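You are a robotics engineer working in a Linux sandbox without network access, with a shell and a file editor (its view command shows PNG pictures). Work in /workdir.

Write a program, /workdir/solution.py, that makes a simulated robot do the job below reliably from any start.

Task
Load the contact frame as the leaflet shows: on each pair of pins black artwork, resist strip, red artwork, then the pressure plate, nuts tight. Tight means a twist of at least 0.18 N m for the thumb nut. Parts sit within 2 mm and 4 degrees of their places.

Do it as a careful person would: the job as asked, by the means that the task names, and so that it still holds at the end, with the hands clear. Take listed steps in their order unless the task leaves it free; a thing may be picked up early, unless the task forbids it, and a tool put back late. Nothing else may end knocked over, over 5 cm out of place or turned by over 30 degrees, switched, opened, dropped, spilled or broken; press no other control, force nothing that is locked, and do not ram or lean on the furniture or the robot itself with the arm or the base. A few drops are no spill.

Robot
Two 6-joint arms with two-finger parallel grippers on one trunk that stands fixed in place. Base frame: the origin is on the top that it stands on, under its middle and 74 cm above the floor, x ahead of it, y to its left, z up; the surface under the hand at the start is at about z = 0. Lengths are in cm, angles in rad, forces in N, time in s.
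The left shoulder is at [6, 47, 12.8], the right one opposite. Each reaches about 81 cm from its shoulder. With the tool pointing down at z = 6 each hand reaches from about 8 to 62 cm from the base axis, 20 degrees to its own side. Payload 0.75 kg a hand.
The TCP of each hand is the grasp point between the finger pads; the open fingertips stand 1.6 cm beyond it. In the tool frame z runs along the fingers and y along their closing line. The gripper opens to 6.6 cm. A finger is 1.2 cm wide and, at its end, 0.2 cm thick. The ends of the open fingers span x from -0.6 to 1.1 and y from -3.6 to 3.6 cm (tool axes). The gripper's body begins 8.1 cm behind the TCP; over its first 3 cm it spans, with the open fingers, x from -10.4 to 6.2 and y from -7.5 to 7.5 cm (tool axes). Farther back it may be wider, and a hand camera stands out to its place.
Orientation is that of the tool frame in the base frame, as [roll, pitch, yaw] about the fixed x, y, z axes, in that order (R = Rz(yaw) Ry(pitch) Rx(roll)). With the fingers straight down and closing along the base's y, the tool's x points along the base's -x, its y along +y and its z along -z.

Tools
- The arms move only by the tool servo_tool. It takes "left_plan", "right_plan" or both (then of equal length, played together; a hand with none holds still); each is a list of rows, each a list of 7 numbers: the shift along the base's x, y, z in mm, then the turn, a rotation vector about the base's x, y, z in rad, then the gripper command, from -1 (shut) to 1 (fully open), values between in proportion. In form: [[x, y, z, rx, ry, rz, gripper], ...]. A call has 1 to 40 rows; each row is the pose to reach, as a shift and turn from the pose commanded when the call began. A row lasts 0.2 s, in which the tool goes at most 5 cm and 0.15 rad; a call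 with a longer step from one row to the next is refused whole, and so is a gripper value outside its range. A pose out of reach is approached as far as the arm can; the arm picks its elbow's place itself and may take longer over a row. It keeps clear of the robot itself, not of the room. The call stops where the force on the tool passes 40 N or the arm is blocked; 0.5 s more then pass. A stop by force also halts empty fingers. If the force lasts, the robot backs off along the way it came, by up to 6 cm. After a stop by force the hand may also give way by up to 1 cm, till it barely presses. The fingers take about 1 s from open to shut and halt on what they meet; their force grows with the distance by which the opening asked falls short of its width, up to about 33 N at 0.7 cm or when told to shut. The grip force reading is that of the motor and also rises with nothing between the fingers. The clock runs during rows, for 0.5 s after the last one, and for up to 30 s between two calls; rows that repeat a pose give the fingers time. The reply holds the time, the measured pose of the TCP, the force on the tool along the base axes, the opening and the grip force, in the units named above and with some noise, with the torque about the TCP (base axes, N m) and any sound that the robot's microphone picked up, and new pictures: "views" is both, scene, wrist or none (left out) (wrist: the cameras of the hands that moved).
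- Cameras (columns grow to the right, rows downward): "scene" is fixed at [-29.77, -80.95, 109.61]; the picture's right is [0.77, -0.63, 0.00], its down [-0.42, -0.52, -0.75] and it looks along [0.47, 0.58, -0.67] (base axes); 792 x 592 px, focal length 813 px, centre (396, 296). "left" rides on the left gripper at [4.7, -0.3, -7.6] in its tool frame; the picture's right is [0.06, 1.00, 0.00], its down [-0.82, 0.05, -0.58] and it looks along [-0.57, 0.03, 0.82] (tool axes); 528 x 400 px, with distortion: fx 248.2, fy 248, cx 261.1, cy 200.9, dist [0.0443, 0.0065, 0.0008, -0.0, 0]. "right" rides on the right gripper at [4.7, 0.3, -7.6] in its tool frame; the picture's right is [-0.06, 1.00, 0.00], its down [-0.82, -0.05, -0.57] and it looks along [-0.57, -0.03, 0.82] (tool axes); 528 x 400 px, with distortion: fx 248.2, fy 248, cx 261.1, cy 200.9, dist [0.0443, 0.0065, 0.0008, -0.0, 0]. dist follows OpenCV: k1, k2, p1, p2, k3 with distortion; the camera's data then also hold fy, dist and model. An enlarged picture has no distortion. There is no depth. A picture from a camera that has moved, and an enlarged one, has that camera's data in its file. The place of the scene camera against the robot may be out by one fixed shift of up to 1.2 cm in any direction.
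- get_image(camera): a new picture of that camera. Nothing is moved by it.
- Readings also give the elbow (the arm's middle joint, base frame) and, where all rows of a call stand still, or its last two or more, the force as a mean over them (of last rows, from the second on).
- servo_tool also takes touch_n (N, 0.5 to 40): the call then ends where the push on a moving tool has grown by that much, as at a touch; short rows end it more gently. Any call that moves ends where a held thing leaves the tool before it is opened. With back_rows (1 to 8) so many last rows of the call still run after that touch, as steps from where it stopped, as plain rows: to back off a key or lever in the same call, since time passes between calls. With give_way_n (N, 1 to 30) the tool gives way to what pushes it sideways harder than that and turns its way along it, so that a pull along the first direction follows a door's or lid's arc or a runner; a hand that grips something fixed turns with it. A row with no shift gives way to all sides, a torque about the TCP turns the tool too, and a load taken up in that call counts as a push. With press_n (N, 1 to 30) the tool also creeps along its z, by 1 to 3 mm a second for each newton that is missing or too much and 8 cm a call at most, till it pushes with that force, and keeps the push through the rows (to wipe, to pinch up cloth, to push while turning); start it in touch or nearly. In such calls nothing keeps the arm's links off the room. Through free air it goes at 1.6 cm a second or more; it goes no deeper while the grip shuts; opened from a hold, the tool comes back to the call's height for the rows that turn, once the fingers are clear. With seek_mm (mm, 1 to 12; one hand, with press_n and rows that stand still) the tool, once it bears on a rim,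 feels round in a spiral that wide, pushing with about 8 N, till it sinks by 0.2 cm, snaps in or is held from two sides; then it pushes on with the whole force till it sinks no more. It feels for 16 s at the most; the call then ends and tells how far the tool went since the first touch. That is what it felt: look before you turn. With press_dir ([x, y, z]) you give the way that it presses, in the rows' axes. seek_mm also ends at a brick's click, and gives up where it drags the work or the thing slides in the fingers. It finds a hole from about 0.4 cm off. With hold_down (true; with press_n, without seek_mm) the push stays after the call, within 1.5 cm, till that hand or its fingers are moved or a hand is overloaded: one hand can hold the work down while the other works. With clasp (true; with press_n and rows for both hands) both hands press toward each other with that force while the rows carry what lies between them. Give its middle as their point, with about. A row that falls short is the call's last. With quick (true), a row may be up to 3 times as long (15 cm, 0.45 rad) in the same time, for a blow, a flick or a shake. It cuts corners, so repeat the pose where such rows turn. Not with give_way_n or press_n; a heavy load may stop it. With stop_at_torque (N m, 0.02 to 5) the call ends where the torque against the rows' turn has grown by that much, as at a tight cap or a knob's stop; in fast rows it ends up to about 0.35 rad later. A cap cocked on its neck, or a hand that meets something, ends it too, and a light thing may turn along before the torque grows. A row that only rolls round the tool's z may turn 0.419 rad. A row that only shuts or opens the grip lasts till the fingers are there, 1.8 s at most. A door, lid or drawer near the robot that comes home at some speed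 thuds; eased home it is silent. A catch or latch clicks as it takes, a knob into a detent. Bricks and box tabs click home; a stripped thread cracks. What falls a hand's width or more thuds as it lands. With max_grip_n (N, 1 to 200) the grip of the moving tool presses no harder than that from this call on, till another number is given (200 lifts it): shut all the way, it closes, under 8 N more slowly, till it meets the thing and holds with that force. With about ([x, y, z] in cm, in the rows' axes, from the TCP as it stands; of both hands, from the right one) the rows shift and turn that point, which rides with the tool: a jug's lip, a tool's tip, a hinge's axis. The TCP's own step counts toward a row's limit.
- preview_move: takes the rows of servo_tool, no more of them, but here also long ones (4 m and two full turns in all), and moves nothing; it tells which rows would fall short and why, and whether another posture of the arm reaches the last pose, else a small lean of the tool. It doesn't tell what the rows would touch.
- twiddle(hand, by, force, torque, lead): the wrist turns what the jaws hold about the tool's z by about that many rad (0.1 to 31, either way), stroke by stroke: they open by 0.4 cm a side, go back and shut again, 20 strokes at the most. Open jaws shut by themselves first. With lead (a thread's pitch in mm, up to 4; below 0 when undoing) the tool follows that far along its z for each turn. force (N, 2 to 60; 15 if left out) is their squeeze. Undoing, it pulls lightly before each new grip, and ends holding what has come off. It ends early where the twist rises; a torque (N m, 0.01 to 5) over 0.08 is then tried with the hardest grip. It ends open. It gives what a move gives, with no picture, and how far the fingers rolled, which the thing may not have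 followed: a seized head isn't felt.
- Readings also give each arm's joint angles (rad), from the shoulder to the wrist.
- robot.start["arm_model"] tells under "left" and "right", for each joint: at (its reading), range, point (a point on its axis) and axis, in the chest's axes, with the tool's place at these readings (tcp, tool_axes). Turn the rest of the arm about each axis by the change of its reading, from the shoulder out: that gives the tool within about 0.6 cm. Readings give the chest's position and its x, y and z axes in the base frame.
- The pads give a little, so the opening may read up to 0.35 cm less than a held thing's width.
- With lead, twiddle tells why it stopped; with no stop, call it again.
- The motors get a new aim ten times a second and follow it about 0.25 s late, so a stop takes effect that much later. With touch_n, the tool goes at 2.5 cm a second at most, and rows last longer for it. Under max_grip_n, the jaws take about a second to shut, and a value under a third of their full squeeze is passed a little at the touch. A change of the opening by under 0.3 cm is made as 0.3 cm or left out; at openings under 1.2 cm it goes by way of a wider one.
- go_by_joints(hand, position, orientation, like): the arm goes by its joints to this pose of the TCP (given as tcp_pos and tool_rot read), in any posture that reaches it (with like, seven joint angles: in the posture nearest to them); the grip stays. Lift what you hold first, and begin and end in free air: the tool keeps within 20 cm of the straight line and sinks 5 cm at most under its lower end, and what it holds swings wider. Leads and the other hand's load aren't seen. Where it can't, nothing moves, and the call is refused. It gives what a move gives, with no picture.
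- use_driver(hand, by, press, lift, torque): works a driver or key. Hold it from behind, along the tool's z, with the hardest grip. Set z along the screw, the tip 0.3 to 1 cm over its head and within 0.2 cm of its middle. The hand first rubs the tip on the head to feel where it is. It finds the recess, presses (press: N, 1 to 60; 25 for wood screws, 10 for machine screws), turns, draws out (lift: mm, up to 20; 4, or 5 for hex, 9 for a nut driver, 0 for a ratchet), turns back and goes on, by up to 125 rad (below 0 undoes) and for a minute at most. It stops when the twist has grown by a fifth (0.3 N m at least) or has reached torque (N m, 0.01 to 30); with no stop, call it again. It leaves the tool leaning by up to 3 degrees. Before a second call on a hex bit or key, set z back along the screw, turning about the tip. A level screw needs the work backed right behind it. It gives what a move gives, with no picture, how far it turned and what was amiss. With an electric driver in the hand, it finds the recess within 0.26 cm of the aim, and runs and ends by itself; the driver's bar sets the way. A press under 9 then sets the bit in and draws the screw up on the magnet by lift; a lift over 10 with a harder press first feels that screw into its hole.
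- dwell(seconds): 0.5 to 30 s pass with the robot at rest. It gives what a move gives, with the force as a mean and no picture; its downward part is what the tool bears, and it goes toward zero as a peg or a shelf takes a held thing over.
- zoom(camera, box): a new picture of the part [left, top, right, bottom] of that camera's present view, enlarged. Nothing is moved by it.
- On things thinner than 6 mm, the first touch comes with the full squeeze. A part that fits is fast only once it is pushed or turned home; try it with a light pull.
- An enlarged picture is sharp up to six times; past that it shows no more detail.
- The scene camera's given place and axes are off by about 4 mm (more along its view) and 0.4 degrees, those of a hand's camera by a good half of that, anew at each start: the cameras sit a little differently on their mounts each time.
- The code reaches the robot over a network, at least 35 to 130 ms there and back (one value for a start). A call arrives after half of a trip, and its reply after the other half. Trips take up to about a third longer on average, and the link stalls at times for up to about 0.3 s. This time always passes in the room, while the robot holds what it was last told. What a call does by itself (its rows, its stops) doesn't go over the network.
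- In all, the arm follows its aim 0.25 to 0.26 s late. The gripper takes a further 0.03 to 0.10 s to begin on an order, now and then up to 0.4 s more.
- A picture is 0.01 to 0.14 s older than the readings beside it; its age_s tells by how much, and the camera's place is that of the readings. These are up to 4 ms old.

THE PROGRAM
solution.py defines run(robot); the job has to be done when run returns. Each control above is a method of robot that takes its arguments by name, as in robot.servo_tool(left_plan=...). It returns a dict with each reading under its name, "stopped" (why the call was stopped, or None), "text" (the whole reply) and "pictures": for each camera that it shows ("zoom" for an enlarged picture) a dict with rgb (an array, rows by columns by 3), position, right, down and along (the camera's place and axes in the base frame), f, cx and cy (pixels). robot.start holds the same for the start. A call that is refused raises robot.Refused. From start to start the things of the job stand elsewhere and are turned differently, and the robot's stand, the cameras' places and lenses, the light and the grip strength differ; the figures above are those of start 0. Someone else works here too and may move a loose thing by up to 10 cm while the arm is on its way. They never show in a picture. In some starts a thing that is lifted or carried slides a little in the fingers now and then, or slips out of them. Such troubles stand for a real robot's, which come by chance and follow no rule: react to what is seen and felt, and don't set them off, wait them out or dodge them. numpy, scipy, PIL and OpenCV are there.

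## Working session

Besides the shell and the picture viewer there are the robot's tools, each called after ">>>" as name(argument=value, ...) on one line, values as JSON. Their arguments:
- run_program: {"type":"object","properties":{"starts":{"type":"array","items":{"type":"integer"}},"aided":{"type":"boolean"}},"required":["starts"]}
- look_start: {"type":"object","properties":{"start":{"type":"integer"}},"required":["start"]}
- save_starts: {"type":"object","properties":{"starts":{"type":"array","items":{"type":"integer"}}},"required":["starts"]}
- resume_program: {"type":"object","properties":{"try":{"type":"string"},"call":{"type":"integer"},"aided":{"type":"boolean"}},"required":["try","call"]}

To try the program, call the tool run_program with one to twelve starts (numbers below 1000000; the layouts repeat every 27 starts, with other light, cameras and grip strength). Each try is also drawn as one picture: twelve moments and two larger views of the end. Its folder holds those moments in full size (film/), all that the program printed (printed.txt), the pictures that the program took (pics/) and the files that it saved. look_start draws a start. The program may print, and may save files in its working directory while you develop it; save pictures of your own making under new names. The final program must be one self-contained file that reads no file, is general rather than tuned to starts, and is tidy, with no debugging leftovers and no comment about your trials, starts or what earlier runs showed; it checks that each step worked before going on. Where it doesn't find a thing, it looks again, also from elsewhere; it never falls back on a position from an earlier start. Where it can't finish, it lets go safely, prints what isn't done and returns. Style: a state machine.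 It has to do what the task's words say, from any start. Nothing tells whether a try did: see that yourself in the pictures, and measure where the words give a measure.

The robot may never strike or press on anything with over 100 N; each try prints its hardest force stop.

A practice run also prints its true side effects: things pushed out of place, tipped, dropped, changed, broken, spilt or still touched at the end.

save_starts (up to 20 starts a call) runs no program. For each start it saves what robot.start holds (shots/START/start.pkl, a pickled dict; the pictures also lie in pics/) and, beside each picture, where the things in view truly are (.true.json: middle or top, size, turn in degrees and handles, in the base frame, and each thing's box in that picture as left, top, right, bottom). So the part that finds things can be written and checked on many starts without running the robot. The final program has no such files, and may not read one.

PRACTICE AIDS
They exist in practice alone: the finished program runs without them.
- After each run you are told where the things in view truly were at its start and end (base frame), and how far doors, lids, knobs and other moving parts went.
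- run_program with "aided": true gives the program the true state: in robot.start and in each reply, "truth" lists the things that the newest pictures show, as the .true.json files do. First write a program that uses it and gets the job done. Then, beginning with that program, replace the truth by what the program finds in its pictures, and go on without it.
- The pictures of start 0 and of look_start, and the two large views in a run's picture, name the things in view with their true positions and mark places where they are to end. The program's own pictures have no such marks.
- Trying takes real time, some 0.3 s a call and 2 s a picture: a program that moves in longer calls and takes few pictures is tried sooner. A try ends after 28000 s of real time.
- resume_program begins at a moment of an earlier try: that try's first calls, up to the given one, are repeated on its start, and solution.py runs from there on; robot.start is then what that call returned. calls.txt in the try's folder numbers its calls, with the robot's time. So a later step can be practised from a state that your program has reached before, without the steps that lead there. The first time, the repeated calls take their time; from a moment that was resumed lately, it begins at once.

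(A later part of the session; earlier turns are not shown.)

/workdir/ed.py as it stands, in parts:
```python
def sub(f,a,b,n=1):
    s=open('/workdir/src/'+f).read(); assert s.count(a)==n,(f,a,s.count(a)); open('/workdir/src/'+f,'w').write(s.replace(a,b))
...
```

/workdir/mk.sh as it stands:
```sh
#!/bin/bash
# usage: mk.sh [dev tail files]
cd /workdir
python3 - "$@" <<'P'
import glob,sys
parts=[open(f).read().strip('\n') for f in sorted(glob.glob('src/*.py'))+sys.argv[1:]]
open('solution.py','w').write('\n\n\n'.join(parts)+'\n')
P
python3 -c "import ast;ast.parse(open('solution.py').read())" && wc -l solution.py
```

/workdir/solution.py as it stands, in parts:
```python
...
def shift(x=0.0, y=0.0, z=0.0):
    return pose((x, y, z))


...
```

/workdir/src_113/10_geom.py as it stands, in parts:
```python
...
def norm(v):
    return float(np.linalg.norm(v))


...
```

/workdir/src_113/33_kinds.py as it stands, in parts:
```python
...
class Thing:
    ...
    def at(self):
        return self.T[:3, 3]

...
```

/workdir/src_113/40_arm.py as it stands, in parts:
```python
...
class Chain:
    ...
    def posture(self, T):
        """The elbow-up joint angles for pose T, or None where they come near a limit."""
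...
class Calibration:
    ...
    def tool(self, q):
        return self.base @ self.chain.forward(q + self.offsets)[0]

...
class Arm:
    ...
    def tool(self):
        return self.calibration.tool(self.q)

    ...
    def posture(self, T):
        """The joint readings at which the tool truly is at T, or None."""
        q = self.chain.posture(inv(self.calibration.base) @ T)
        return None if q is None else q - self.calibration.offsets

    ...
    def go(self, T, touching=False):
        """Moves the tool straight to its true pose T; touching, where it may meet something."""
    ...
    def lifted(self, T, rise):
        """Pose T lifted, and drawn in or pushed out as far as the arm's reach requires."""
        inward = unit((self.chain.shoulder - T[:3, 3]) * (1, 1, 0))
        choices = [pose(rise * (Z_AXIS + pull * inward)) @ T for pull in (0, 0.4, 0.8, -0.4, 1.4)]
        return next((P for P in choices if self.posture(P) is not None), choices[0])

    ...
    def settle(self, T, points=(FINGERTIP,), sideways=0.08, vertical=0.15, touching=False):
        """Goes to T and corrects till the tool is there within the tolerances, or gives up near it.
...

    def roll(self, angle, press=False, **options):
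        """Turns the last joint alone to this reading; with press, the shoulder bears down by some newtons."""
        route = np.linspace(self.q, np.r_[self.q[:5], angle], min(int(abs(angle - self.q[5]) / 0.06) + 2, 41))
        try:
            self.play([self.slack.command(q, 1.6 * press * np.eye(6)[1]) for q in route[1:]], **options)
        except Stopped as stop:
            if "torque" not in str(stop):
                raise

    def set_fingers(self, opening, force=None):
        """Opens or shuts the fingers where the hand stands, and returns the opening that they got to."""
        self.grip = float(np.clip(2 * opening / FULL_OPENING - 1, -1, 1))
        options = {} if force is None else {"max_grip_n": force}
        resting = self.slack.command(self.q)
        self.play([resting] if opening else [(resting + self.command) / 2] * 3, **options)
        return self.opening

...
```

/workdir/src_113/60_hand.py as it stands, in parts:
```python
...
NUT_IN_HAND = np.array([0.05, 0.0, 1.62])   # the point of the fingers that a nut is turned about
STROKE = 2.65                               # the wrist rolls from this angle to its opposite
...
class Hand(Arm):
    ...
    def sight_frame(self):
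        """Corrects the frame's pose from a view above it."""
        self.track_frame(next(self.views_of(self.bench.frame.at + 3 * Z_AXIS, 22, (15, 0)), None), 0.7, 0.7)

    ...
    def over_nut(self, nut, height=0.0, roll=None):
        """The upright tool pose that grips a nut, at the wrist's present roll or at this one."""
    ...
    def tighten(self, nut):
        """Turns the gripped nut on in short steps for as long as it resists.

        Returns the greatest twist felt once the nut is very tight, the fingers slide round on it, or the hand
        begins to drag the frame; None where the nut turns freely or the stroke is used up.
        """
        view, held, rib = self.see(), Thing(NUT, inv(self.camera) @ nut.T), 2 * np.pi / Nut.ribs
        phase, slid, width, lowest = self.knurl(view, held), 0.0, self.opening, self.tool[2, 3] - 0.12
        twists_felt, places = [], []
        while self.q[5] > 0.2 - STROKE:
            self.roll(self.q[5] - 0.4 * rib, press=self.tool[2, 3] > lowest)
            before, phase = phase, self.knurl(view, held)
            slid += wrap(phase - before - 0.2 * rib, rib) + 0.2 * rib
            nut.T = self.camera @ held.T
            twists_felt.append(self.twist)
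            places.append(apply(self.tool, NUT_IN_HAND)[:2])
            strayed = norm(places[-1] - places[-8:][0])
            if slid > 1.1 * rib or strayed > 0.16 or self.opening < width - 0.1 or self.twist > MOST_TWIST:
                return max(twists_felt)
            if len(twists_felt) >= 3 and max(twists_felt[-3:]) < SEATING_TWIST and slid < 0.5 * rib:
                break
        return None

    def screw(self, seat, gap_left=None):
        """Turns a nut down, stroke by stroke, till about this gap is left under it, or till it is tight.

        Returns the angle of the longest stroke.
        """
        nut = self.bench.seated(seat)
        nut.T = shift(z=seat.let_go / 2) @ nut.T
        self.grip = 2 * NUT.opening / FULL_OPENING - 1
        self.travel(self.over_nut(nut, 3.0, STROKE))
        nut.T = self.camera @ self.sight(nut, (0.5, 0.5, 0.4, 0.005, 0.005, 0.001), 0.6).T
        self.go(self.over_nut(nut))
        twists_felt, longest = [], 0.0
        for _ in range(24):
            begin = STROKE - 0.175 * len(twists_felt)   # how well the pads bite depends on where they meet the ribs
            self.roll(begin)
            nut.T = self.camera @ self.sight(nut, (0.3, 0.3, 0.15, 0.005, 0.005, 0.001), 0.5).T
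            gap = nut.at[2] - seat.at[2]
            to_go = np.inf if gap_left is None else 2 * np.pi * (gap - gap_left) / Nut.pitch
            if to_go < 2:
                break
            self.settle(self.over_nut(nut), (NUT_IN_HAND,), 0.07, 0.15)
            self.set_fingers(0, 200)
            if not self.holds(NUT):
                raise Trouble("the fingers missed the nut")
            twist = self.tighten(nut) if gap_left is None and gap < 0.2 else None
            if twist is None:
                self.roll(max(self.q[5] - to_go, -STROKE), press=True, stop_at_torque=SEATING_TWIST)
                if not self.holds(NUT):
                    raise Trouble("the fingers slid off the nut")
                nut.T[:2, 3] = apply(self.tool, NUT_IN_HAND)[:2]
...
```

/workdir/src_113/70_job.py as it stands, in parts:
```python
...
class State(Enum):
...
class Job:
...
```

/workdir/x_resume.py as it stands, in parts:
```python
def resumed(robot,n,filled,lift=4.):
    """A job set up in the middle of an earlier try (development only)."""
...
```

```bash
cd /workdir && cat ed.py; grep -n "class Seat" -A22 src/33_kinds.py; grep -n "^def shift\|^def pose\b\|^def pose(" -A4 src/10_geom.py
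```

```text
def sub(f,a,b,n=1):
    s=open('/workdir/src/'+f).read(); assert s.count(a)==n,(f,a,s.count(a)); open('/workdir/src/'+f,'w').write(s.replace(a,b))
def between(f,a,b,new):
    """replace from the start of a up to (not including) b"""
    s=open('/workdir/src/'+f).read(); assert s.count(a)==1,(f,a,s.count(a)); i=s.index(a); j=s.index(b,i+1) if b else len(s)
    open('/workdir/src/'+f,'w').write(s[:i]+new+s[j:])
87:class Seat:
88-    """A part's place in the frame's axes."""
89-    kind: Kind
90-    at: tuple
91-    entry: float    # how far above that place it first meets its hole, pins or studs
92-    let_go: float   # how far above that place the fingers open
93-    tried: bool = False     # whether a part has been let go over it
94-    filled: bool = False
95-    twist: float = 0.0  # what a nut on it has been felt to withstand, in N m
96-
97-    def __post_init__(self):
98-        self.shape = Pin(self.entry) if self.kind is PIN else self.kind.shape
99-
100-
101-def seats_in_order():
102-    pin_top, level = Frame.sockets[0][2] + Pin.length, Frame.top
103-    seats = [Seat(PIN, at, Frame.top - at[2], 0.15) for at in Frame.sockets]
104-    for kind in STRIPS:
105-        seats += [Seat(kind, (0, y, level), pin_top - level, 0.7) for y in Frame.beds]
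106-        level += kind.height
107-    seats.append(Seat(PLATE, (0, 0, level), Frame.stud_top - level, 0.0))
108-    level += Plate.top
109-    return seats + [Seat(NUT, (0, y, level), Frame.stud_top - level, 0.6) for y in Frame.studs]
48:def pose(position=(0, 0, 0), R=None):
49-    T = np.eye(4)
50-    T[:3, 3] = position
51-    if R is not None:
52-        T[:3, :3] = R
--
56:def shift(x=0.0, y=0.0, z=0.0):
57-    return pose((x, y, z))
58-
59-
60-def turn(axis, angle):
```

```bash
cd /workdir && cat > /tmp/e.py <<'E'
from ed import *
sub('33_kinds.py',"""    twist: float = 0.0  # what a nut on it has been felt to withstand, in N m
""","""    twist: float = 0.0  # what a nut on it has been felt to withstand, in N m
    home: tuple = ()    # where on the bench that nut stood before it was turned
""")
sub('40_arm.py','''    def roll(self, angle, press=False, **options):
        """Turns the last joint alone to this reading; with press, the shoulder bears down by some newtons."""
        route = np.linspace(self.q, np.r_[self.q[:5], angle], min(int(abs(angle - self.q[5]) / 0.06) + 2, 41))
''','''    def roll(self, angle, press=False, posture=None, **options):
        """Turns the last joint alone to this reading; with press, the shoulder bears down by some newtons.

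        The other joints are held where they are, or as in posture.
        """
        others, count = (self.q if posture is None else posture)[:5], int(abs(angle - self.q[5]) / 0.06) + 2
        route = np.linspace(np.r_[others, self.q[5]], np.r_[others, angle], min(count, 41))
''')
sub('60_hand.py','''        twists_felt, places = [], []
        while self.q[5] > 0.2 - STROKE:
            self.roll(self.q[5] - 0.4 * rib, press=self.tool[2, 3] > lowest)
''','''        twists_felt, places, posture = [], [], self.q
        while self.q[5] > 0.2 - STROKE:
            self.roll(self.q[5] - 0.4 * rib, press=self.tool[2, 3] > lowest, posture=posture)
''')
sub('60_hand.py','''            self.settle(self.over_nut(nut), (NUT_IN_HAND,), 0.07, 0.15)
''','''            seat.home = seat.home or tuple(nut.at)
            back = np.clip((seat.home - nut.at) @ self.tool[:3, 1], -0.15, 0.15)    # undoes what earlier grips shoved
            self.settle(self.over_nut(nut) @ shift(y=back), (NUT_IN_HAND,), 0.07, 0.15)
''')
E
PYTHONPATH=.:$PYTHONPATH python3 /tmp/e.py && awk 'length>120' src/*.py
cat > x_creep.py <<'E'
BIAS=0.16
def run(robot):
    job=resumed(robot,1052,13); h=job.main; R=h.robot
    on=Hand.over_nut
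    Hand.over_nut=lambda s,nut,height=0.,roll=None: on(s,nut,height,roll)@shift(y=BIAS*(roll is None))
    def where():
        t=R.get_image(camera='left')['truth']+R.get_image(camera='scene')['truth']
        return sorted({(x['name'][:5],*x['centre'][:2]) for x in t if x['name'] in('thumb nut','pressure plate')})
    first,second=job.bench.seats[-2:]
    for seat in (second,first,second,first,second,second,second,second):
        try:
            h.sight_frame(); w=where(); h.screw(seat)
        except Trouble as t:
            print('trouble',t); h.set_fingers(4.8); h.go(h.lifted(h.tool,3),touching=True)
        print(w,'%.2f'%seat.twist)
    h.sight_frame(); print(where())
E
./mk.sh devlib.py trace.py x_resume.py x_creep.py; cp solution.py /tmp/new_creep.py
mv src src_new; cp -r src_113 src; ./mk.sh devlib.py trace.py x_resume.py x_creep.py; rm -r src; mv src_new src
```

```text
2269 solution.py
2262 solution.py
```

>>> resume_program(try="117_start1052", call=802, aided=true)

```text
start 1052: the program crashed; ended at 1266 s after 329 calls; force stops 0; side effects: none; picture: runs/121_start1052/film.png
truly, at the start (base frame, cm): register pin middle [15.6, 36.2, 2.1], turned 81.0 degrees; register pin middle [14.3, 28.3, 2.1], turned 81.0 degrees; register pin middle [13.6, 24.4, 2.1], turned 81.0 degrees; bottom artwork middle [32.2, 41.2, 1.6], turned 1.0 degrees; resist strip middle [48.2, 41.3, 1.5], turned 1.0 degrees; top artwork middle [40.2, 41.2, 1.6], turned 1.0 degrees; bottom artwork middle [38.2, -7.1, 1.6], turned 13.0 degrees; resist strip middle [30.4, -8.9, 1.5], turned 13.0 degrees; top artwork middle [46.0, -5.4, 1.6], turned 13.0 degrees; pressure plate middle [47.4, 19.8, 1.7], turned -96.0 degrees; thumb nut middle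 [22.6, 2.5, 0.8], turned 56.0 degrees; thumb nut middle [12.1, 15.0, 0.8], turned 116.0 degrees; leaflet middle [59.9, -51.0, 13.3], turned -90.0 degrees; spacer sleeve middle [42.5, -33.0, 1.6], turned 90.0 degrees; spacer sleeve middle [36.5, -33.0, 1.6], turned 90.0 degrees; spacer sleeve middle [30.5, -33.0, 1.6], turned 90.0 degrees
truly, at the end (base frame, cm): register pin middle [24.0, 14.3, 2.9], turned 70.0 degrees; register pin middle [34.9, 17.0, 2.9], turned 108.0 degrees; register pin middle [21.7, 24.1, 2.9], turned 113.0 degrees; register pin middle [32.6, 26.7, 2.9], turned 109.0 degrees; resist strip middle [27.2, 25.4, 2.8], turned 103.0 degrees; top artwork middle [27.1, 25.4, 3.0], turned 104.0 degrees; bottom artwork middle [29.4, 15.6, 2.6], turned -76.0 degrees; resist strip middle [29.4, 15.6, 2.8], turned 104.0 degrees; top artwork middle [29.4, 15.6, 3.1], turned 104.0 degrees; pressure plate middle [28.3, 20.6, 4.9], turned 104.0 degrees; thumb nut middle [30.7, 10.8, 4.8], turned -95.0 degrees; thumb nut middle [25.9, 30.2, 4.8], turned -19.0 degrees; contact frame base middle [28.3, 20.5, 2.7], turned -76.0 degrees; register pin holder middle [14.4, 30.5, 0.7], turned -98.0 degrees; spacer sleeve middle [30.5, -33.0, 1.6], turned 90.0 degrees; spacer sleeve middle [36.5, -33.0, 1.6], turned 90.0 degrees
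[('press', 31.0, 19.2), ('thumb', 30.8, 29.2), ('thumb', 31.0, 9.2)] 0.16
trouble the contact frame is not seen at [31.8 18.6  0. ]
[('press', 31.0, 19.2), ('thumb', 30.8, 29.2), ('thumb', 31.0, 9.2)] 0.00
trouble the contact frame is not seen at [31.8 18.6  0. ]
[('press', 31.0, 19.2), ('thumb', 30.8, 29.2), ('thumb', 31.0, 9.2)] 0.16
trouble the contact frame is not seen at [31.8 18.6  0. ]
[('press', 31.0, 19.2), ('thumb', 30.8, 29.2), ('thumb', 31.0, 9.2)] 0.00
trouble the contact frame is not seen at [31.8 18.6  0. ]
[('press', 31.0, 19.2), ('thumb', 30.8, 29.2), ('thumb', 31.0, 9.2)] 0.16
[('press', 29.7, 20.0), ('thumb', 28.3, 29.9), ('thumb', 30.9, 10.1)] 0.14
trouble the contact frame is not seen at [30.6 19.5  0. ]
[('press', 29.7, 20.0), ('thumb', 28.3, 29.9), ('thumb', 30.9, 10.1)] 0.14
trouble the contact frame is not seen at [30.6 19.5  0. ]
[('press', 29.7, 20.0), ('thumb', 28.3, 29.9), ('thumb', 30.9, 10.1)] 0.14
Traceback (most recent call last):
  File "solution.py", line 2262, in run
    h.sight_frame(); print(where())
    ~~~~~~~~~~~~~^^
  File "solution.py", line 1486, in sight_frame
    self.track_frame(next(self.views_of(self.bench.frame.at + 3 * Z_AXIS, 22, (15, 0)), None), 0.7, 0.7)
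    ~~~~~~~~~~~~~~~~^^^^^^^^^^^^^^^^^^^^^^^^^^^^^^^^^^^^^^^^^^^^^^^^^^^^^^^^^^^^^^^^^^^^^^^^^^^^^^^^^^^^
  File "solution.py", line 1482, in track_frame
    frame.T = self.camera @ self.sight(frame, (play, play, 0.04, 0.0015, 0.0015, play / 12), reach, view).T
                            ~~~~~~~~~~^^^^^^^^^^^^^^^^^^^^^^^^^^^^^^^^^^^^^^^^^^^^^^^^^^^^^^^^^^^^^^^^^^^
  File "solution.py", line 2141, in g
    try: r=f(s,*a,**k)
           ~^^^^^^^^^^
  File "solution.py", line 1447, in sight
    raise NotSeen(thing)
<run_path>.NotSeen: the contact frame is not seen at [30.6 19.5  0. ]
```

```bash
cd /workdir && sed -n '/tighten\|set_fingers\|sight nut\|roll/p' runs/121_start1052/log.txt | head -48 | cut -c1-120; cp /tmp/new_creep.py solution.py
```

```text
[72]    sight nut at [32.59 28.54  4.08]
[77]    sight nut at [32.56 28.59  3.98]
[78]    set_fingers (0, 200) -> 2.48 tips[32.52 28.45  4.56]
[82]    roll 2.54 q6 2.53 tw 0.05 open 2.45 [32.3  28.64  4.44]
[84]    roll 2.43 q6 2.44 tw 0.12 open 2.45 [32.24 28.66  4.34]
[86]    roll 2.34 q6 2.35 tw 0.10 open 2.45 [32.19 28.65  4.37]
[88]    roll 2.24 q6 2.26 tw 0.10 open 2.48 [32.19 28.61  4.4 ]
[90]    roll 2.15 q6 2.16 tw 0.02 open 2.48 [32.12 28.52  4.4 ]
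[91]    tighten 0.1215663679961866
[92]    set_fingers (4.8, None) -> 4.75 tips[32.13 28.31  4.4 ]
[96]    sight nut at [32.11 28.82  4.01]
[99]    set_fingers (0, 200) -> 2.45 tips[32.07 28.63  4.58]
[103]    roll 2.38 q6 2.38 tw 0.05 open 2.45 [31.93 28.8   4.48]
[105]    roll 2.28 q6 2.28 tw 0.11 open 2.48 [31.88 28.76  4.28]
[107]    roll 2.18 q6 2.19 tw 0.10 open 2.48 [31.8  28.68  4.21]
[108]    tighten 0.11011079214795132
[109]    set_fingers (4.8, None) -> 4.75 tips[31.82 28.46  4.23]
[113]    sight nut at [31.79 28.95  4.  ]
[116]    set_fingers (0, 200) -> 2.48 tips[31.65 28.71  4.51]
[120]    roll 2.20 q6 2.20 tw -0.01 open 2.48 [31.48 28.94  4.43]
[122]    roll 2.09 q6 2.09 tw -0.06 open 2.45 [31.39 28.88  4.25]
[124]    roll 1.99 q6 2.00 tw 0.03 open 2.45 [31.31 28.86  4.22]
[125]    tighten 0.029536522953437082
[126]    set_fingers (4.8, None) -> 4.82 tips[31.23 28.57  4.24]
[130]    sight nut at [31.37 29.08  4.  ]
[132]    set_fingers (0, 200) -> 2.45 tips[31.19 28.94  4.54]
[136]    roll 2.03 q6 2.04 tw 0.10 open 2.45 [31.04 29.16  4.47]
[138]    roll 1.93 q6 1.96 tw 0.21 open 2.45 [30.97 29.1   4.29]
[140]    roll 1.85 q6 1.87 tw 0.13 open 2.48 [30.91 29.06  4.24]
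[141]    tighten 0.21114637924748142
[142]    set_fingers (4.8, None) -> 4.75 tips[30.82 28.87  4.25]
[146]    sight nut at [30.95 29.28  3.96]
[148]    set_fingers (0, 200) -> 2.48 tips[30.8  29.14  4.52]
[152]    roll 1.84 q6 1.85 tw 0.15 open 2.48 [30.71 29.37  4.39]
[154]    roll 1.75 q6 1.76 tw 0.11 open 2.48 [30.63 29.36  4.34]
[156]    roll 1.66 q6 1.66 tw 0.06 open 2.48 [30.57 29.35  4.37]
[158]    roll 1.56 q6 1.56 tw 0.00 open 2.45 [30.48 29.34  4.38]
[159]    tighten 0.1480198211805534
[160]    set_fingers (4.8, None) -> 4.82 tips[30.37 29.08  4.39]
[164]    sight nut at [30.54 29.43  3.99]
[166]    set_fingers (0, 200) -> 2.48 tips[30.27 29.19  4.44]
[170]    roll 1.68 q6 1.68 tw -0.03 open 2.45 [30.17 29.4   4.38]
[172]    roll 1.58 q6 1.59 tw 0.09 open 2.45 [30.07 29.38  4.19]
[174]    roll 1.48 q6 1.50 tw 0.13 open 2.45 [29.99 29.37  4.15]
[175]    tighten 0.12914165252308232
[176]    set_fingers (4.8, None) -> 4.75 tips[29.8  29.18  4.18]
[183]    set_fingers (4.8, None) -> 4.79 tips[32.28 18.36 14.83]
[189]    set_fingers (4.8, None) -> 4.79 tips[32.12 18.34 14.92]
```

>>> resume_program(try="117_start1052", call=802, aided=true)

```text
start 1052: the program ran to its end; ended at 1404 s after 476 calls; force stops 0; side effects: none; picture: runs/122_start1052/film.png
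truly, at the start (base frame, cm): register pin middle [15.6, 36.2, 2.1], turned 81.0 degrees; register pin middle [14.3, 28.3, 2.1], turned 81.0 degrees; register pin middle [13.6, 24.4, 2.1], turned 81.0 degrees; bottom artwork middle [32.2, 41.2, 1.6], turned 1.0 degrees; resist strip middle [48.2, 41.3, 1.5], turned 1.0 degrees; top artwork middle [40.2, 41.2, 1.6], turned 1.0 degrees; bottom artwork middle [38.2, -7.1, 1.6], turned 13.0 degrees; resist strip middle [30.4, -8.9, 1.5], turned 13.0 degrees; top artwork middle [46.0, -5.4, 1.6], turned 13.0 degrees; pressure plate middle [47.4, 19.8, 1.7], turned -96.0 degrees; thumb nut middle [22.6, 2.5, 0.8], turned 56.0 degrees; thumb nut middle [12.1, 15.0, 0.8], turned 116.0 degrees; leaflet middle [59.9, -51.0, 13.3], turned -90.0 degrees; spacer sleeve middle [42.5, -33.0, 1.6], turned 90.0 degrees; spacer sleeve middle [36.5, -33.0, 1.6], turned 90.0 degrees; spacer sleeve middle [30.5, -33.0, 1.6], turned 90.0 degrees
truly, at the end (base frame, cm): register pin middle [35.8, 15.8, 2.9], turned 100.0 degrees; register pin middle [23.6, 24.5, 2.9], turned 106.0 degrees; register pin middle [34.8, 25.7, 2.9], turned 101.0 degrees; resist strip middle [29.2, 25.1, 2.8], turned 96.0 degrees; top artwork middle [29.2, 25.1, 3.0], turned 96.0 degrees; bottom artwork middle [30.2, 15.1, 2.6], turned -84.0 degrees; resist strip middle [30.2, 15.1, 2.8], turned 96.0 degrees; top artwork middle [30.2, 15.1, 3.1], turned 96.0 degrees; pressure plate middle [29.8, 20.2, 4.9], turned 96.0 degrees; thumb nut middle [30.8, 10.2, 4.8], turned -166.0 degrees; thumb nut middle [28.6, 30.1, 4.8], turned -45.0 degrees; contact frame base middle [29.7, 20.2, 2.7], turned -84.0 degrees; register pin holder middle [14.4, 30.5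, 0.7], turned -98.0 degrees; spacer sleeve middle [30.5, -33.0, 1.6], turned 90.0 degrees; spacer sleeve middle [36.5, -33.0, 1.6], turned 90.0 degrees; spacer sleeve middle [24.5, -33.0, 1.6], turned 90.0 degrees
[('press', 31.0, 19.2), ('thumb', 30.8, 29.2), ('thumb', 31.0, 9.2)] 0.15
[('press', 29.8, 20.2), ('thumb', 28.7, 30.1), ('thumb', 30.9, 10.2)] 0.29
[('press', 29.8, 20.1), ('thumb', 28.7, 30.1), ('thumb', 30.8, 10.2)] 0.28
[('press', 29.8, 20.1), ('thumb', 28.6, 30.1), ('thumb', 30.8, 10.2)] 0.27
[('press', 29.8, 20.1), ('thumb', 28.6, 30.1), ('thumb', 30.8, 10.2)] 0.27
[('press', 29.8, 20.2), ('thumb', 28.6, 30.1), ('thumb', 30.8, 10.2)] 0.35
[('press', 29.8, 20.2), ('thumb', 28.6, 30.1), ('thumb', 30.8, 10.2)] 0.31
[('press', 29.8, 20.2), ('thumb', 28.6, 30.1), ('thumb', 30.8, 10.2)] 0.31
[('press', 29.8, 20.2), ('thumb', 28.6, 30.1), ('thumb', 30.8, 10.2)]
```

```bash
cd /workdir && sed -n '/tighten\|set_fingers\|sight nut\|roll\|RISE\|settle\| go /p' runs/122_start1052/log.txt | head -130 | cut -c1-190
```

```text
[70]    sight nut at [32.55 28.53  4.08]
[75]    sight nut at [32.53 28.54  4.  ]
[78]    settle miss 0.04 0.06
[79]    set_fingers (0, 200) -> 2.48 tips[32.5  28.44  4.43]
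[83]    roll 2.55 q6 2.55 tw -0.01 open 2.45 [32.25 28.65  4.33]
[85]    roll 2.45 q6 2.46 tw 0.03 open 2.45 [32.22 28.62  4.28]
[87]    roll 2.36 q6 2.37 tw 0.15 open 2.45 [32.16 28.61  4.32]
[89]    roll 2.27 q6 2.28 tw 0.17 open 2.48 [32.1  28.56  4.37]
[90]    tighten 0.1695544932785579
[91]    set_fingers (4.8, None) -> 4.75 tips[32.15 28.32  4.41]
[95]    sight nut at [32.13 28.73  3.99]
[96]    settle miss 0.05 0.01
[97]    set_fingers (0, 200) -> 2.45 tips[32.06 28.61  4.45]
[101]    roll 2.37 q6 2.39 tw 0.19 open 2.45 [31.89 28.77  4.31]
[103]    roll 2.28 q6 2.30 tw 0.11 open 2.45 [31.83 28.73  4.26]
[105]    roll 2.19 q6 2.22 tw 0.19 open 2.48 [31.77 28.7   4.32]
[107]    roll 2.11 q6 2.12 tw -0.01 open 2.48 [31.7  28.68  4.38]
[108]    tighten 0.19151498242150913
[109]    set_fingers (4.8, None) -> 4.75 tips[31.77 28.54  4.39]
[113]    sight nut at [31.7  28.99  3.97]
[114]    settle miss 0.03 0.01
[115]    set_fingers (0, 200) -> 2.48 tips[31.66 28.78  4.44]
[119]    roll 2.19 q6 2.20 tw 0.03 open 2.52 [31.52 29.06  4.3 ]
[121]    roll 2.09 q6 2.09 tw 0.05 open 2.48 [31.43 29.05  4.26]
[123]    roll 1.99 q6 1.99 tw -0.04 open 2.45 [31.4  29.04  4.32]
[125]    roll 1.89 q6 1.90 tw 0.08 open 2.45 [31.4  29.02  4.35]
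[126]    tighten 0.07883063886567125
[127]    set_fingers (4.8, None) -> 4.82 tips[31.32 28.77  4.37]
[131]    sight nut at [31.46 29.15  3.98]
[132]    settle miss 0.01 0.02
[133]    set_fingers (0, 200) -> 2.48 tips[31.29 28.92  4.41]
[137]    roll 2.02 q6 2.02 tw -0.05 open 2.45 [31.16 29.12  4.37]
[139]    roll 1.92 q6 1.93 tw 0.13 open 2.45 [31.1  29.15  4.2 ]
[141]    roll 1.83 q6 1.84 tw 0.12 open 2.45 [31.02 29.15  4.16]
[143]    roll 1.74 q6 1.76 tw 0.19 open 2.45 [31.05 29.14  4.27]
[144]    tighten 0.19003076448905015
[145]    set_fingers (4.8, None) -> 4.75 tips[30.96 28.93  4.32]
[149]    sight nut at [31.16 29.32  4.  ]
[150]    settle miss 0.06 0.01
[151]    set_fingers (0, 200) -> 2.45 tips[31.01 29.29  4.49]
[155]    roll 1.84 q6 1.85 tw 0.20 open 2.45 [30.96 29.51  4.4 ]
[157]    roll 1.75 q6 1.76 tw 0.14 open 2.48 [30.87 29.52  4.21]
[159]    roll 1.66 q6 1.66 tw 0.08 open 2.48 [30.86 29.53  4.22]
[161]    roll 1.56 q6 1.56 tw 0.08 open 2.52 [30.81 29.54  4.31]
[162]    tighten 0.1975000117835507
[163]    set_fingers (4.8, None) -> 4.79 tips[30.75 29.39  4.32]
[167]    sight nut at [30.8  29.52  3.96]
[168]    settle miss 0.03 0.01
[169]    set_fingers (0, 200) -> 2.48 tips[30.67 29.36  4.44]
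[173]    roll 1.69 q6 1.69 tw 0.05 open 2.48 [30.58 29.59  4.4 ]
[175]    roll 1.59 q6 1.59 tw 0.05 open 2.48 [30.5  29.62  4.22]
[177]    roll 1.49 q6 1.48 tw -0.08 open 2.48 [30.41 29.62  4.23]
[178]    tighten 0.054586667180694375
[179]    set_fingers (4.8, None) -> 4.75 tips[30.24 29.45  4.24]
[191]    sight nut at [31.06  9.59  4.12]
[196]    sight nut at [31.04  9.63  4.04]
[196]    settle miss 0.03 0.14
[197]    set_fingers (0, 200) -> 2.48 tips[31.05  9.41  4.67]
[201]    roll 2.54 q6 2.54 tw 0.02 open 2.45 [31.03  9.62  4.63]
[203]    roll 2.44 q6 2.44 tw 0.00 open 2.45 [31.04  9.61  4.57]
[205]    roll 2.33 q6 2.33 tw 0.03 open 2.45 [31.02  9.59  4.56]
[206]    tighten None
[207]    roll -2.65 q6 2.21 tw -0.12 open 2.45 [31.    9.6   4.51]
[208]    set_fingers (4.8, None) -> 4.82 tips[30.93  9.35  4.55]
[212]    sight nut at [31.02  9.61  4.05]
[216]    settle miss 0.03 0.12
[216]       go [ 0.23 -0.31  0.86] dq[  1.  -12.6 -10.7  -4.4   3.5   9.5] lead[  0.8 -27.9  10.5   7.7  -6.5 -15.6] q[ 1.    0.37  1.61 -0.03  1.12  2.68]
[216]       go [ 0.17 -0.14  0.69] dq[  0.1 -15.4  -0.2  -3.9  -3.6  13.2] lead[ -8.9   9.9   9.4  11.2  -2.9 -28. ] q[ 1.    0.37  1.62 -0.03  1.11  2.68]
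[216]       go [ 0.12 -0.    0.34] dq[-1.4 -7.5 -0.1 -1.8  0.3  9.4] lead[ -6.2  14.7   3.6  11.4   3.1 -31.1] q[ 1.    0.38  1.62 -0.02  1.11  2.68]
[216]       go [0.02 0.01 0.12] dq[ 0.3 -2.5 -0.5 -1.9  1.8  2.6] lead[ -3.2  13.5   3.3  12.4  -0.6 -28.2] q[ 1.    0.38  1.62 -0.02  1.11  2.67]
[217]    set_fingers (0, 200) -> 2.48 tips[31.01  9.45  4.63]
[221]    roll 2.56 q6 2.57 tw 0.00 open 2.48 [30.99  9.69  4.58]
[223]    roll 2.46 q6 2.46 tw -0.03 open 2.45 [30.98  9.69  4.5 ]
[225]    roll 2.35 q6 2.35 tw 0.02 open 2.45 [30.97  9.67  4.51]
[227]    roll 2.25 q6 2.25 tw 0.09 open 2.45 [30.97  9.64  4.52]
[229]    roll 2.15 q6 2.15 tw 0.08 open 2.45 [30.96  9.61  4.53]
[231]    roll 2.05 q6 2.05 tw 0.25 open 2.45 [30.96  9.59  4.53]
[233]    roll 1.95 q6 1.96 tw 0.34 open 2.45 [30.93  9.56  4.51]
[235]    roll 1.86 q6 1.87 tw 0.28 open 2.45 [30.88  9.55  4.53]
[236]    tighten 0.3440854168397738
[237]    set_fingers (4.8, None) -> 4.82 tips[30.77  9.44  4.56]
[248]    sight nut at [30.43 29.57  4.07]
[253]    sight nut at [30.43 29.59  4.03]
[254]    settle miss 0.03 0.02
[255]    set_fingers (0, 200) -> 2.45 tips[30.52 29.39  4.52]
[259]    roll 2.54 q6 2.56 tw 0.33 open 2.45 [30.44 29.51  4.49]
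[261]    roll 2.46 q6 2.48 tw 0.26 open 2.48 [30.44 29.42  4.49]
[263]    roll 2.38 q6 2.39 tw 0.06 open 2.45 [30.43 29.3   4.49]
[264]    tighten 0.3305267725346049
[265]    set_fingers (4.8, None) -> 4.75 tips[30.5  29.08  4.49]
[277]    sight nut at [30.98  9.59  4.08]
[282]    sight nut at [30.97  9.59  4.05]
[286]    settle miss 0.07 0.11
[286]       go [0.17 0.02 0.08] dq[-2.7 -3.   1.8 -1.8 -4.8 -3.8] lead[ -4.6  15.3 -11.2  12.3   1.9 -20.7] q[ 0.99  0.38  1.62 -0.02  1.11  2.65]
[286]       go [ 0.1  -0.03 -0.03] dq[-1.   1.4 -0.9 -1.3 -2.5  6.4] lead[ -0.2  12.8  -9.6  13.1   4.  -22.5] q[ 1.    0.38  1.62 -0.02  1.11  2.66]
[286]       go [-0.08  0.04  0.01] dq[ 1.7  1.  -2.2 -1.1  6.3  3.5] lead[ -2.3 -26.8   9.1  13.5  -3.5 -28.5] q[ 1.    0.38  1.62 -0.02  1.12  2.65]
[286]       go [ 0.01 -0.07  0.12] dq[ 0.8 -2.  -0.9 -0.5 -0.6  1.9] lead[ -7.7 -24.4   9.   13.4  -7.2 -28.4] q[ 1.    0.38  1.62 -0.02  1.11  2.65]
[287]    set_fingers (0, 200) -> 2.48 tips[30.97  9.32  4.61]
[291]    roll 2.54 q6 2.55 tw 0.02 open 2.45 [30.96  9.54  4.55]
[293]    roll 2.45 q6 2.46 tw 0.19 open 2.45 [30.96  9.54  4.49]
[295]    roll 2.36 q6 2.38 tw 0.32 open 2.45 [30.95  9.53  4.48]
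[297]    roll 2.27 q6 2.29 tw 0.29 open 2.48 [30.92  9.44  4.49]
[298]    tighten 0.324721854718031
[299]    set_fingers (4.8, None) -> 4.75 tips[30.88  9.22  4.49]
[310]    sight nut at [30.39 29.59  4.09]
[315]    sight nut at [30.41 29.58  4.03]
[318]    settle miss 0.07 0.00
[319]    set_fingers (0, 200) -> 2.45 tips[30.51 29.34  4.51]
[323]    roll 2.53 q6 2.54 tw 0.25 open 2.45 [30.44 29.46  4.5 ]
[325]    roll 2.44 q6 2.46 tw 0.24 open 2.48 [30.44 29.39  4.49]
[327]    roll 2.36 q6 2.37 tw 0.10 open 2.45 [30.41 29.26  4.49]
[328]    tighten 0.2542064629720371
[329]    set_fingers (4.8, None) -> 4.82 tips[30.49 29.02  4.5 ]
[333]    sight nut at [30.4  29.58  4.04]
[334]    settle miss 0.05 0.01
[335]    set_fingers (0, 200) -> 2.48 tips[30.4  29.49  4.58]
[339]    roll 2.37 q6 2.38 tw 0.14 open 2.48 [30.35 29.73  4.56]
[341]    roll 2.28 q6 2.28 tw 0.06 open 2.48 [30.35 29.75  4.52]
[343]    roll 2.17 q6 2.19 tw 0.17 open 2.45 [30.36 29.77  4.49]
[345]    roll 2.09 q6 2.11 tw 0.32 open 2.45 [30.36 29.77  4.48]
[346]    tighten 0.3167016055737277
[347]    set_fingers (4.8, None) -> 4.82 tips[30.29 29.52  4.46]
[359]    sight nut at [30.4 29.6  4.1]
[364]    sight nut at [30.39 29.6   4.02]
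[365]    settle miss 0.03 0.08
[366]    set_fingers (0, 200) -> 2.45 tips[30.49 29.4   4.43]
[370]    roll 2.55 q6 2.58 tw 0.40 open 2.45 [30.42 29.54  4.41]
[372]    roll 2.47 q6 2.48 tw 0.20 open 2.48 [30.42 29.45  4.39]
[374]    roll 2.38 q6 2.39 tw 0.11 open 2.45 [30.43 29.31  4.37]
[375]    tighten 0.40265406364541956
```

```bash
cd /workdir && rm -r src && cp -r src_113 src && cat > /tmp/e.py <<'E'
from ed import *
sub('60_hand.py','''        Returns the angle of the longest stroke.
''','''        A seated nut is left for later once the frame begins to slide with it. Returns the angle of the longest stroke.
''')
sub('60_hand.py','''        twists_felt, longest = [], 0.0
        for _ in range(24):
''','''        twists_felt, places, longest = [], [], 0.0
        for _ in range(24):
''')
sub('60_hand.py','''            gap = nut.at[2] - seat.at[2]
''','''            places.append(nut.at * (1, 1, 0))
            gap = nut.at[2] - seat.at[2]
''')
sub('60_hand.py','''            if to_go < 2:
''','''            if to_go < 2 or (gap < 0.1 and norm(places[-1] - places[0]) > 0.25):
''')
E
PYTHONPATH=.:$PYTHONPATH python3 /tmp/e.py && awk 'length>120' src/*.py; diff -r src_113 src
cat > x_creep.py <<'E'
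def run(robot):
    job=resumed(robot,1052,13); job.screwing=job.screwing[1:]; job.frame_known=True; R=job.main.robot
    sc=Hand.screw
    def screw(s,seat,g=None):
        t=R.get_image(camera='left')['truth']+R.get_image(camera='scene')['truth']
        print(sorted({(x['name'][:5],*x['centre'][:2]) for x in t if x['name'] in('thumb nut','pressure plate')}))
        r=sc(s,seat,g); print(seat.at[1],'%.2f %.2f'%(seat.twist,r)); return r
    Hand.screw=screw; Job.start=lambda s: State.NEXT_STEP
    job.run()
E
./mk.sh devlib.py trace.py x_resume.py x_creep.py
```

```text
diff -r src_113/60_hand.py src/60_hand.py
398c398
<         Returns the angle of the longest stroke.
---
>         A seated nut is left for later once the frame begins to slide with it. Returns the angle of the longest stroke.
406c406
<         twists_felt, longest = [], 0.0
---
>         twists_felt, places, longest = [], [], 0.0
410a411
>             places.append(nut.at * (1, 1, 0))
413c414
<             if to_go < 2:
---
>             if to_go < 2 or (gap < 0.1 and norm(places[-1] - places[0]) > 0.25):
2256 solution.py
```

>>> resume_program(try="117_start1052", call=802, aided=true)

```text
start 1052: the program ran to its end; ended at 1238 s after 261 calls; force stops 0; side effects: none; picture: runs/123_start1052/film.png
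truly, at the start (base frame, cm): register pin middle [15.6, 36.2, 2.1], turned 81.0 degrees; register pin middle [14.3, 28.3, 2.1], turned 81.0 degrees; register pin middle [13.6, 24.4, 2.1], turned 81.0 degrees; bottom artwork middle [32.2, 41.2, 1.6], turned 1.0 degrees; resist strip middle [48.2, 41.3, 1.5], turned 1.0 degrees; top artwork middle [40.2, 41.2, 1.6], turned 1.0 degrees; bottom artwork middle [38.2, -7.1, 1.6], turned 13.0 degrees; resist strip middle [30.4, -8.9, 1.5], turned 13.0 degrees; top artwork middle [46.0, -5.4, 1.6], turned 13.0 degrees; pressure plate middle [47.4, 19.8, 1.7], turned -96.0 degrees; thumb nut middle [22.6, 2.5, 0.8], turned 56.0 degrees; thumb nut middle [12.1, 15.0, 0.8], turned 116.0 degrees; leaflet middle [59.9, -51.0, 13.3], turned -90.0 degrees; spacer sleeve middle [42.5, -33.0, 1.6], turned 90.0 degrees; spacer sleeve middle [36.5, -33.0, 1.6], turned 90.0 degrees; spacer sleeve middle [30.5, -33.0, 1.6], turned 90.0 degrees
truly, at the end (base frame, cm): register pin middle [25.2, 14.2, 2.9], turned 57.0 degrees; register pin middle [25.0, 24.2, 2.9], turned 99.0 degrees; register pin middle [36.2, 24.4, 2.9], turned 94.0 degrees; bottom artwork middle [30.6, 24.3, 2.5], turned -89.0 degrees; resist strip middle [30.7, 24.3, 2.8], turned 91.0 degrees; top artwork middle [30.6, 24.3, 3.0], turned 91.0 degrees; resist strip middle [30.8, 14.2, 2.8], turned 91.0 degrees; top artwork middle [30.7, 14.2, 3.1], turned 91.0 degrees; pressure plate middle [30.8, 19.3, 4.9], turned 91.0 degrees; thumb nut middle [30.5, 29.3, 4.8], turned -29.0 degrees; spacer sleeve middle [30.5, -33.0, 1.6], turned 90.0 degrees; artwork rest middle [40.2, 41.2, 0.7], turned -89.0 degrees; spacer sleeve middle [36.5, -33.0, 1.6], turned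 90.0 degrees; spacer sleeve middle [24.5, -33.0, 1.6], turned 90.0 degrees; spacer sleeve middle [42.5, -33.0, 1.6], turned 90.0 degrees; bellows cup middle [30.5, -27.5, 2.0], turned -90.0 degrees
[('press', 31.0, 19.2), ('thumb', 30.8, 29.2), ('thumb', 31.0, 9.2)]
10.0 0.04 0.42
[('press', 30.8, 19.3), ('thumb', 30.5, 29.3), ('thumb', 31.0, 9.3)]
-10.0 0.27 0.84
[('press', 30.8, 19.3), ('thumb', 30.5, 29.3), ('thumb', 30.9, 9.3)]
10.0 0.36 0.36
The contact frame is loaded and its nuts are tight.
```

```bash
cd /workdir && sed -n '/tighten\|set_fingers\|sight nut\|roll\|knurl\|SCREW/p' runs/123_start1052/log.txt | cut -c1-110 | head -90; echo; sed -n '/tighten\|knurl/p' runs/122_start1052/log.txt | head -42 | awk '{printf "%s %s %s | ", $2,$3,$5} /tighten/{print ""}'
```

```text
[58] SCREW t=1080 left  
[69]    sight nut at [32.51 28.57  4.1 ]
[74]    sight nut at [32.52 28.59  3.99]
[76]    set_fingers (0, 200) -> 2.48 tips[32.58 28.33  4.34]
[79]    knurl -0.8 truth -53.0
[80]    roll 2.54 q6 2.53 tw -0.02 open 2.45 [32.4  28.43  4.21]
[81]    knurl 4.9 truth -53.0
[82]    roll 2.43 q6 2.43 tw 0.09 open 2.45 [32.35 28.41  4.12]
[83]    knurl -6.0 truth -54.0
[84]    roll 2.33 q6 2.34 tw 0.07 open 2.45 [32.33 28.38  4.13]
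[85]    knurl -2.4 truth -56.0
[86]    roll 2.23 q6 2.23 tw 0.02 open 2.41 [32.21 28.25  4.12]
[87]    knurl 2.0 truth -57.0
[87]    tighten 0.09086679013866426
[88]    set_fingers (4.8, None) -> 4.79 tips[32.24 28.02  4.13]
[92]    sight nut at [32.18 28.72  3.98]
[93] SCREW t=1109 left  
[104]    sight nut at [31.05  8.74  4.13]
[109]    sight nut at [31.09  8.74  4.07]
[110]    set_fingers (0, 200) -> 2.45 tips[31.09  8.57  4.53]
[113]    knurl -3.9 truth -70.0
[114]    roll 2.54 q6 2.55 tw -0.04 open 2.45 [31.08  8.81  4.51]
[115]    knurl -1.4 truth -73.0
[116]    roll 2.44 q6 2.45 tw 0.01 open 2.45 [31.06  8.78  4.46]
[117]    knurl -0.4 truth -78.0
[118]    roll 2.34 q6 2.35 tw 0.02 open 2.45 [31.07  8.76  4.42]
[119]    knurl 0.1 truth -83.0
[119]    tighten None
[120]    roll -2.65 q6 2.22 tw -0.18 open 2.45 [31.06  8.77  4.4 ]
[121]    set_fingers (4.8, None) -> 4.82 tips[30.97  8.56  4.42]
[125]    sight nut at [31.08  8.79  4.04]
[129]    set_fingers (0, 200) -> 2.45 tips[31.07  8.65  4.35]
[132]    knurl -1.4 truth -99.0
[133]    roll 2.57 q6 2.57 tw 0.01 open 2.45 [31.06  8.89  4.33]
[134]    knurl 1.2 truth -103.0
[135]    roll 2.47 q6 2.48 tw 0.07 open 2.45 [31.08  8.88  4.28]
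[136]    knurl 2.7 truth -106.0
[137]    roll 2.37 q6 2.38 tw 0.00 open 2.45 [31.08  8.88  4.24]
[138]    knurl 3.7 truth -111.0
[138]    tighten None
[139]    roll -2.65 q6 2.17 tw -0.10 open 2.45 [31.06  8.82  4.23]
[140]    set_fingers (4.8, None) -> 4.82 tips[30.87  8.72  4.27]
[144]    sight nut at [31.05  8.81  4.  ]
[148]    set_fingers (0, 200) -> 2.48 tips[31.08  8.55  4.54]
[151]    knurl -7.1 truth -137.0
[152]    roll 2.54 q6 2.54 tw 0.04 open 2.48 [31.06  8.76  4.5 ]
[153]    knurl -4.3 truth -140.0
[154]    roll 2.44 q6 2.44 tw -0.06 open 2.45 [31.06  8.75  4.44]
[155]    knurl 0.0 truth -141.0
[156]    roll 2.33 q6 2.33 tw 0.08 open 2.45 [31.04  8.74  4.41]
[157]    knurl 2.4 truth -145.0
[158]    roll 2.23 q6 2.23 tw 0.05 open 2.45 [31.02  8.72  4.4 ]
[159]    knurl 3.8 truth -149.0
[160]    roll 2.13 q6 2.13 tw 0.05 open 2.45 [30.99  8.73  4.41]
[161]    knurl 5.0 truth -153.0
[162]    roll 2.02 q6 2.02 tw 0.01 open 2.45 [30.97  8.71  4.43]
[163]    knurl 5.8 truth -158.0
[164]    roll 1.92 q6 1.91 tw 0.04 open 2.45 [30.95  8.7   4.39]
[165]    knurl 6.2 truth -163.0
[166]    roll 1.81 q6 1.81 tw 0.07 open 2.45 [30.91  8.69  4.39]
[167]    knurl 6.3 truth -168.0
[167]    tighten 0.0796432390394133
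[168]    set_fingers (4.8, None) -> 4.82 tips[30.61  8.53  4.43]
[172]    sight nut at [30.98  8.76  4.01]
[175]    set_fingers (0, 200) -> 2.48 tips[31.    8.54  4.44]
[178]    knurl 2.6 truth -172.0
[179]    roll 2.44 q6 2.44 tw -0.05 open 2.45 [30.98  8.77  4.41]
[180]    knurl 6.3 truth -175.0
[181]    roll 2.33 q6 2.34 tw 0.02 open 2.45 [30.97  8.77  4.35]
[182]    knurl -4.4 truth -176.0
[183]    roll 2.23 q6 2.24 tw 0.04 open 2.45 [30.95  8.76  4.29]
[184]    knurl -1.8 truth -179.0
[185]    roll 2.13 q6 2.14 tw 0.08 open 2.45 [30.97  8.73  4.3 ]
[186]    knurl -0.3 truth 177.0
[187]    roll 2.04 q6 2.05 tw 0.29 open 2.45 [30.92  8.72  4.3 ]
[188]    knurl 0.7 truth 173.0
[189]    roll 1.94 q6 1.96 tw 0.32 open 2.45 [30.87  8.65  4.29]
[190]    knurl 4.6 truth 173.0
[190]    tighten 0.31712931853108284
[191]    set_fingers (4.8, None) -> 4.75 tips[30.61  8.46  4.33]
[192] SCREW t=1181 left  
[203]    sight nut at [32.21 28.71  4.1 ]
[208]    sight nut at [32.2  28.71  4.03]
[211]    set_fingers (0, 200) -> 2.48 tips[32.27 28.53  4.49]
[214]    knurl 7.4 truth -29.0
[215]    roll 2.56 q6 2.56 tw 0.06 open 2.48 [32.17 28.74  4.46]
[216]    knurl -1.7 truth -29.0
[217]    roll 2.45 q6 2.46 tw 0.09 open 2.45 [32.16 28.72  4.46]
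[218]    knurl 3.5 truth -29.0
[219]    roll 2.36 q6 2.37 tw 0.28 open 2.45 [32.18 28.71  4.45]

knurl -1.2 -53.0 | knurl 5.3 -52.0 | knurl -6.3 -54.0 | knurl -3.9 -57.0 | knurl -0.8 -59.0 | tighten 0.1695544932785579  | 
knurl 1.6 -56.0 | knurl 5.2 -58.0 | knurl -6.8 -60.0 | knurl -3.6 -62.0 | knurl 0.5 -63.0 | tighten 0.19151498242150913  | 
knurl 6.4 -58.0 | knurl -4.2 -59.0 | knurl 0.9 -59.0 | knurl -7.2 -59.0 | knurl -1.4 -58.0 | tighten 0.07883063886567125  | 
knurl 2.1 -55.0 | knurl -6.5 -54.0 | knurl -2.0 -55.0 | knurl 1.3 -57.0 | knurl 4.7 -59.0 | tighten 0.19003076448905015  | 
knurl 7.1 -56.0 | knurl -4.2 -58.0 | knurl -0.9 -60.0 | knurl 3.4 -61.0 | knurl -6.1 -61.0 | tighten 0.1975000117835507  | 
knurl -2.6 -58.0 | knurl 1.8 -59.0 | knurl 7.4 -60.0 | knurl -1.1 -60.0 | tighten 0.054586667180694375  | 
knurl 3.3 -103.0 | knurl 7.0 -105.0 | knurl -5.7 -109.0 | knurl -4.5 -113.0 | tighten None  | 
knurl 1.3 -137.0 | knurl 4.4 -140.0 | 
```

```bash
cd /workdir && ./mk.sh && awk 'length>120' solution.py; grep -c -i "truth\|open(" solution.py; cp -r src src_124; cp solution.py final_124.py; diff final_113.py solution.py
```

```text
2093 solution.py
0
1749c1749
<         Returns the angle of the longest stroke.
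---
>         A seated nut is left for later once the frame begins to slide with it. Returns the angle of the longest stroke.
1757c1757
<         twists_felt, longest = [], 0.0
---
>         twists_felt, places, longest = [], [], 0.0
1761a1762
>             places.append(nut.at * (1, 1, 0))
1764c1765
<             if to_go < 2:
---
>             if to_go < 2 or (gap < 0.1 and norm(places[-1] - places[0]) > 0.25):
```

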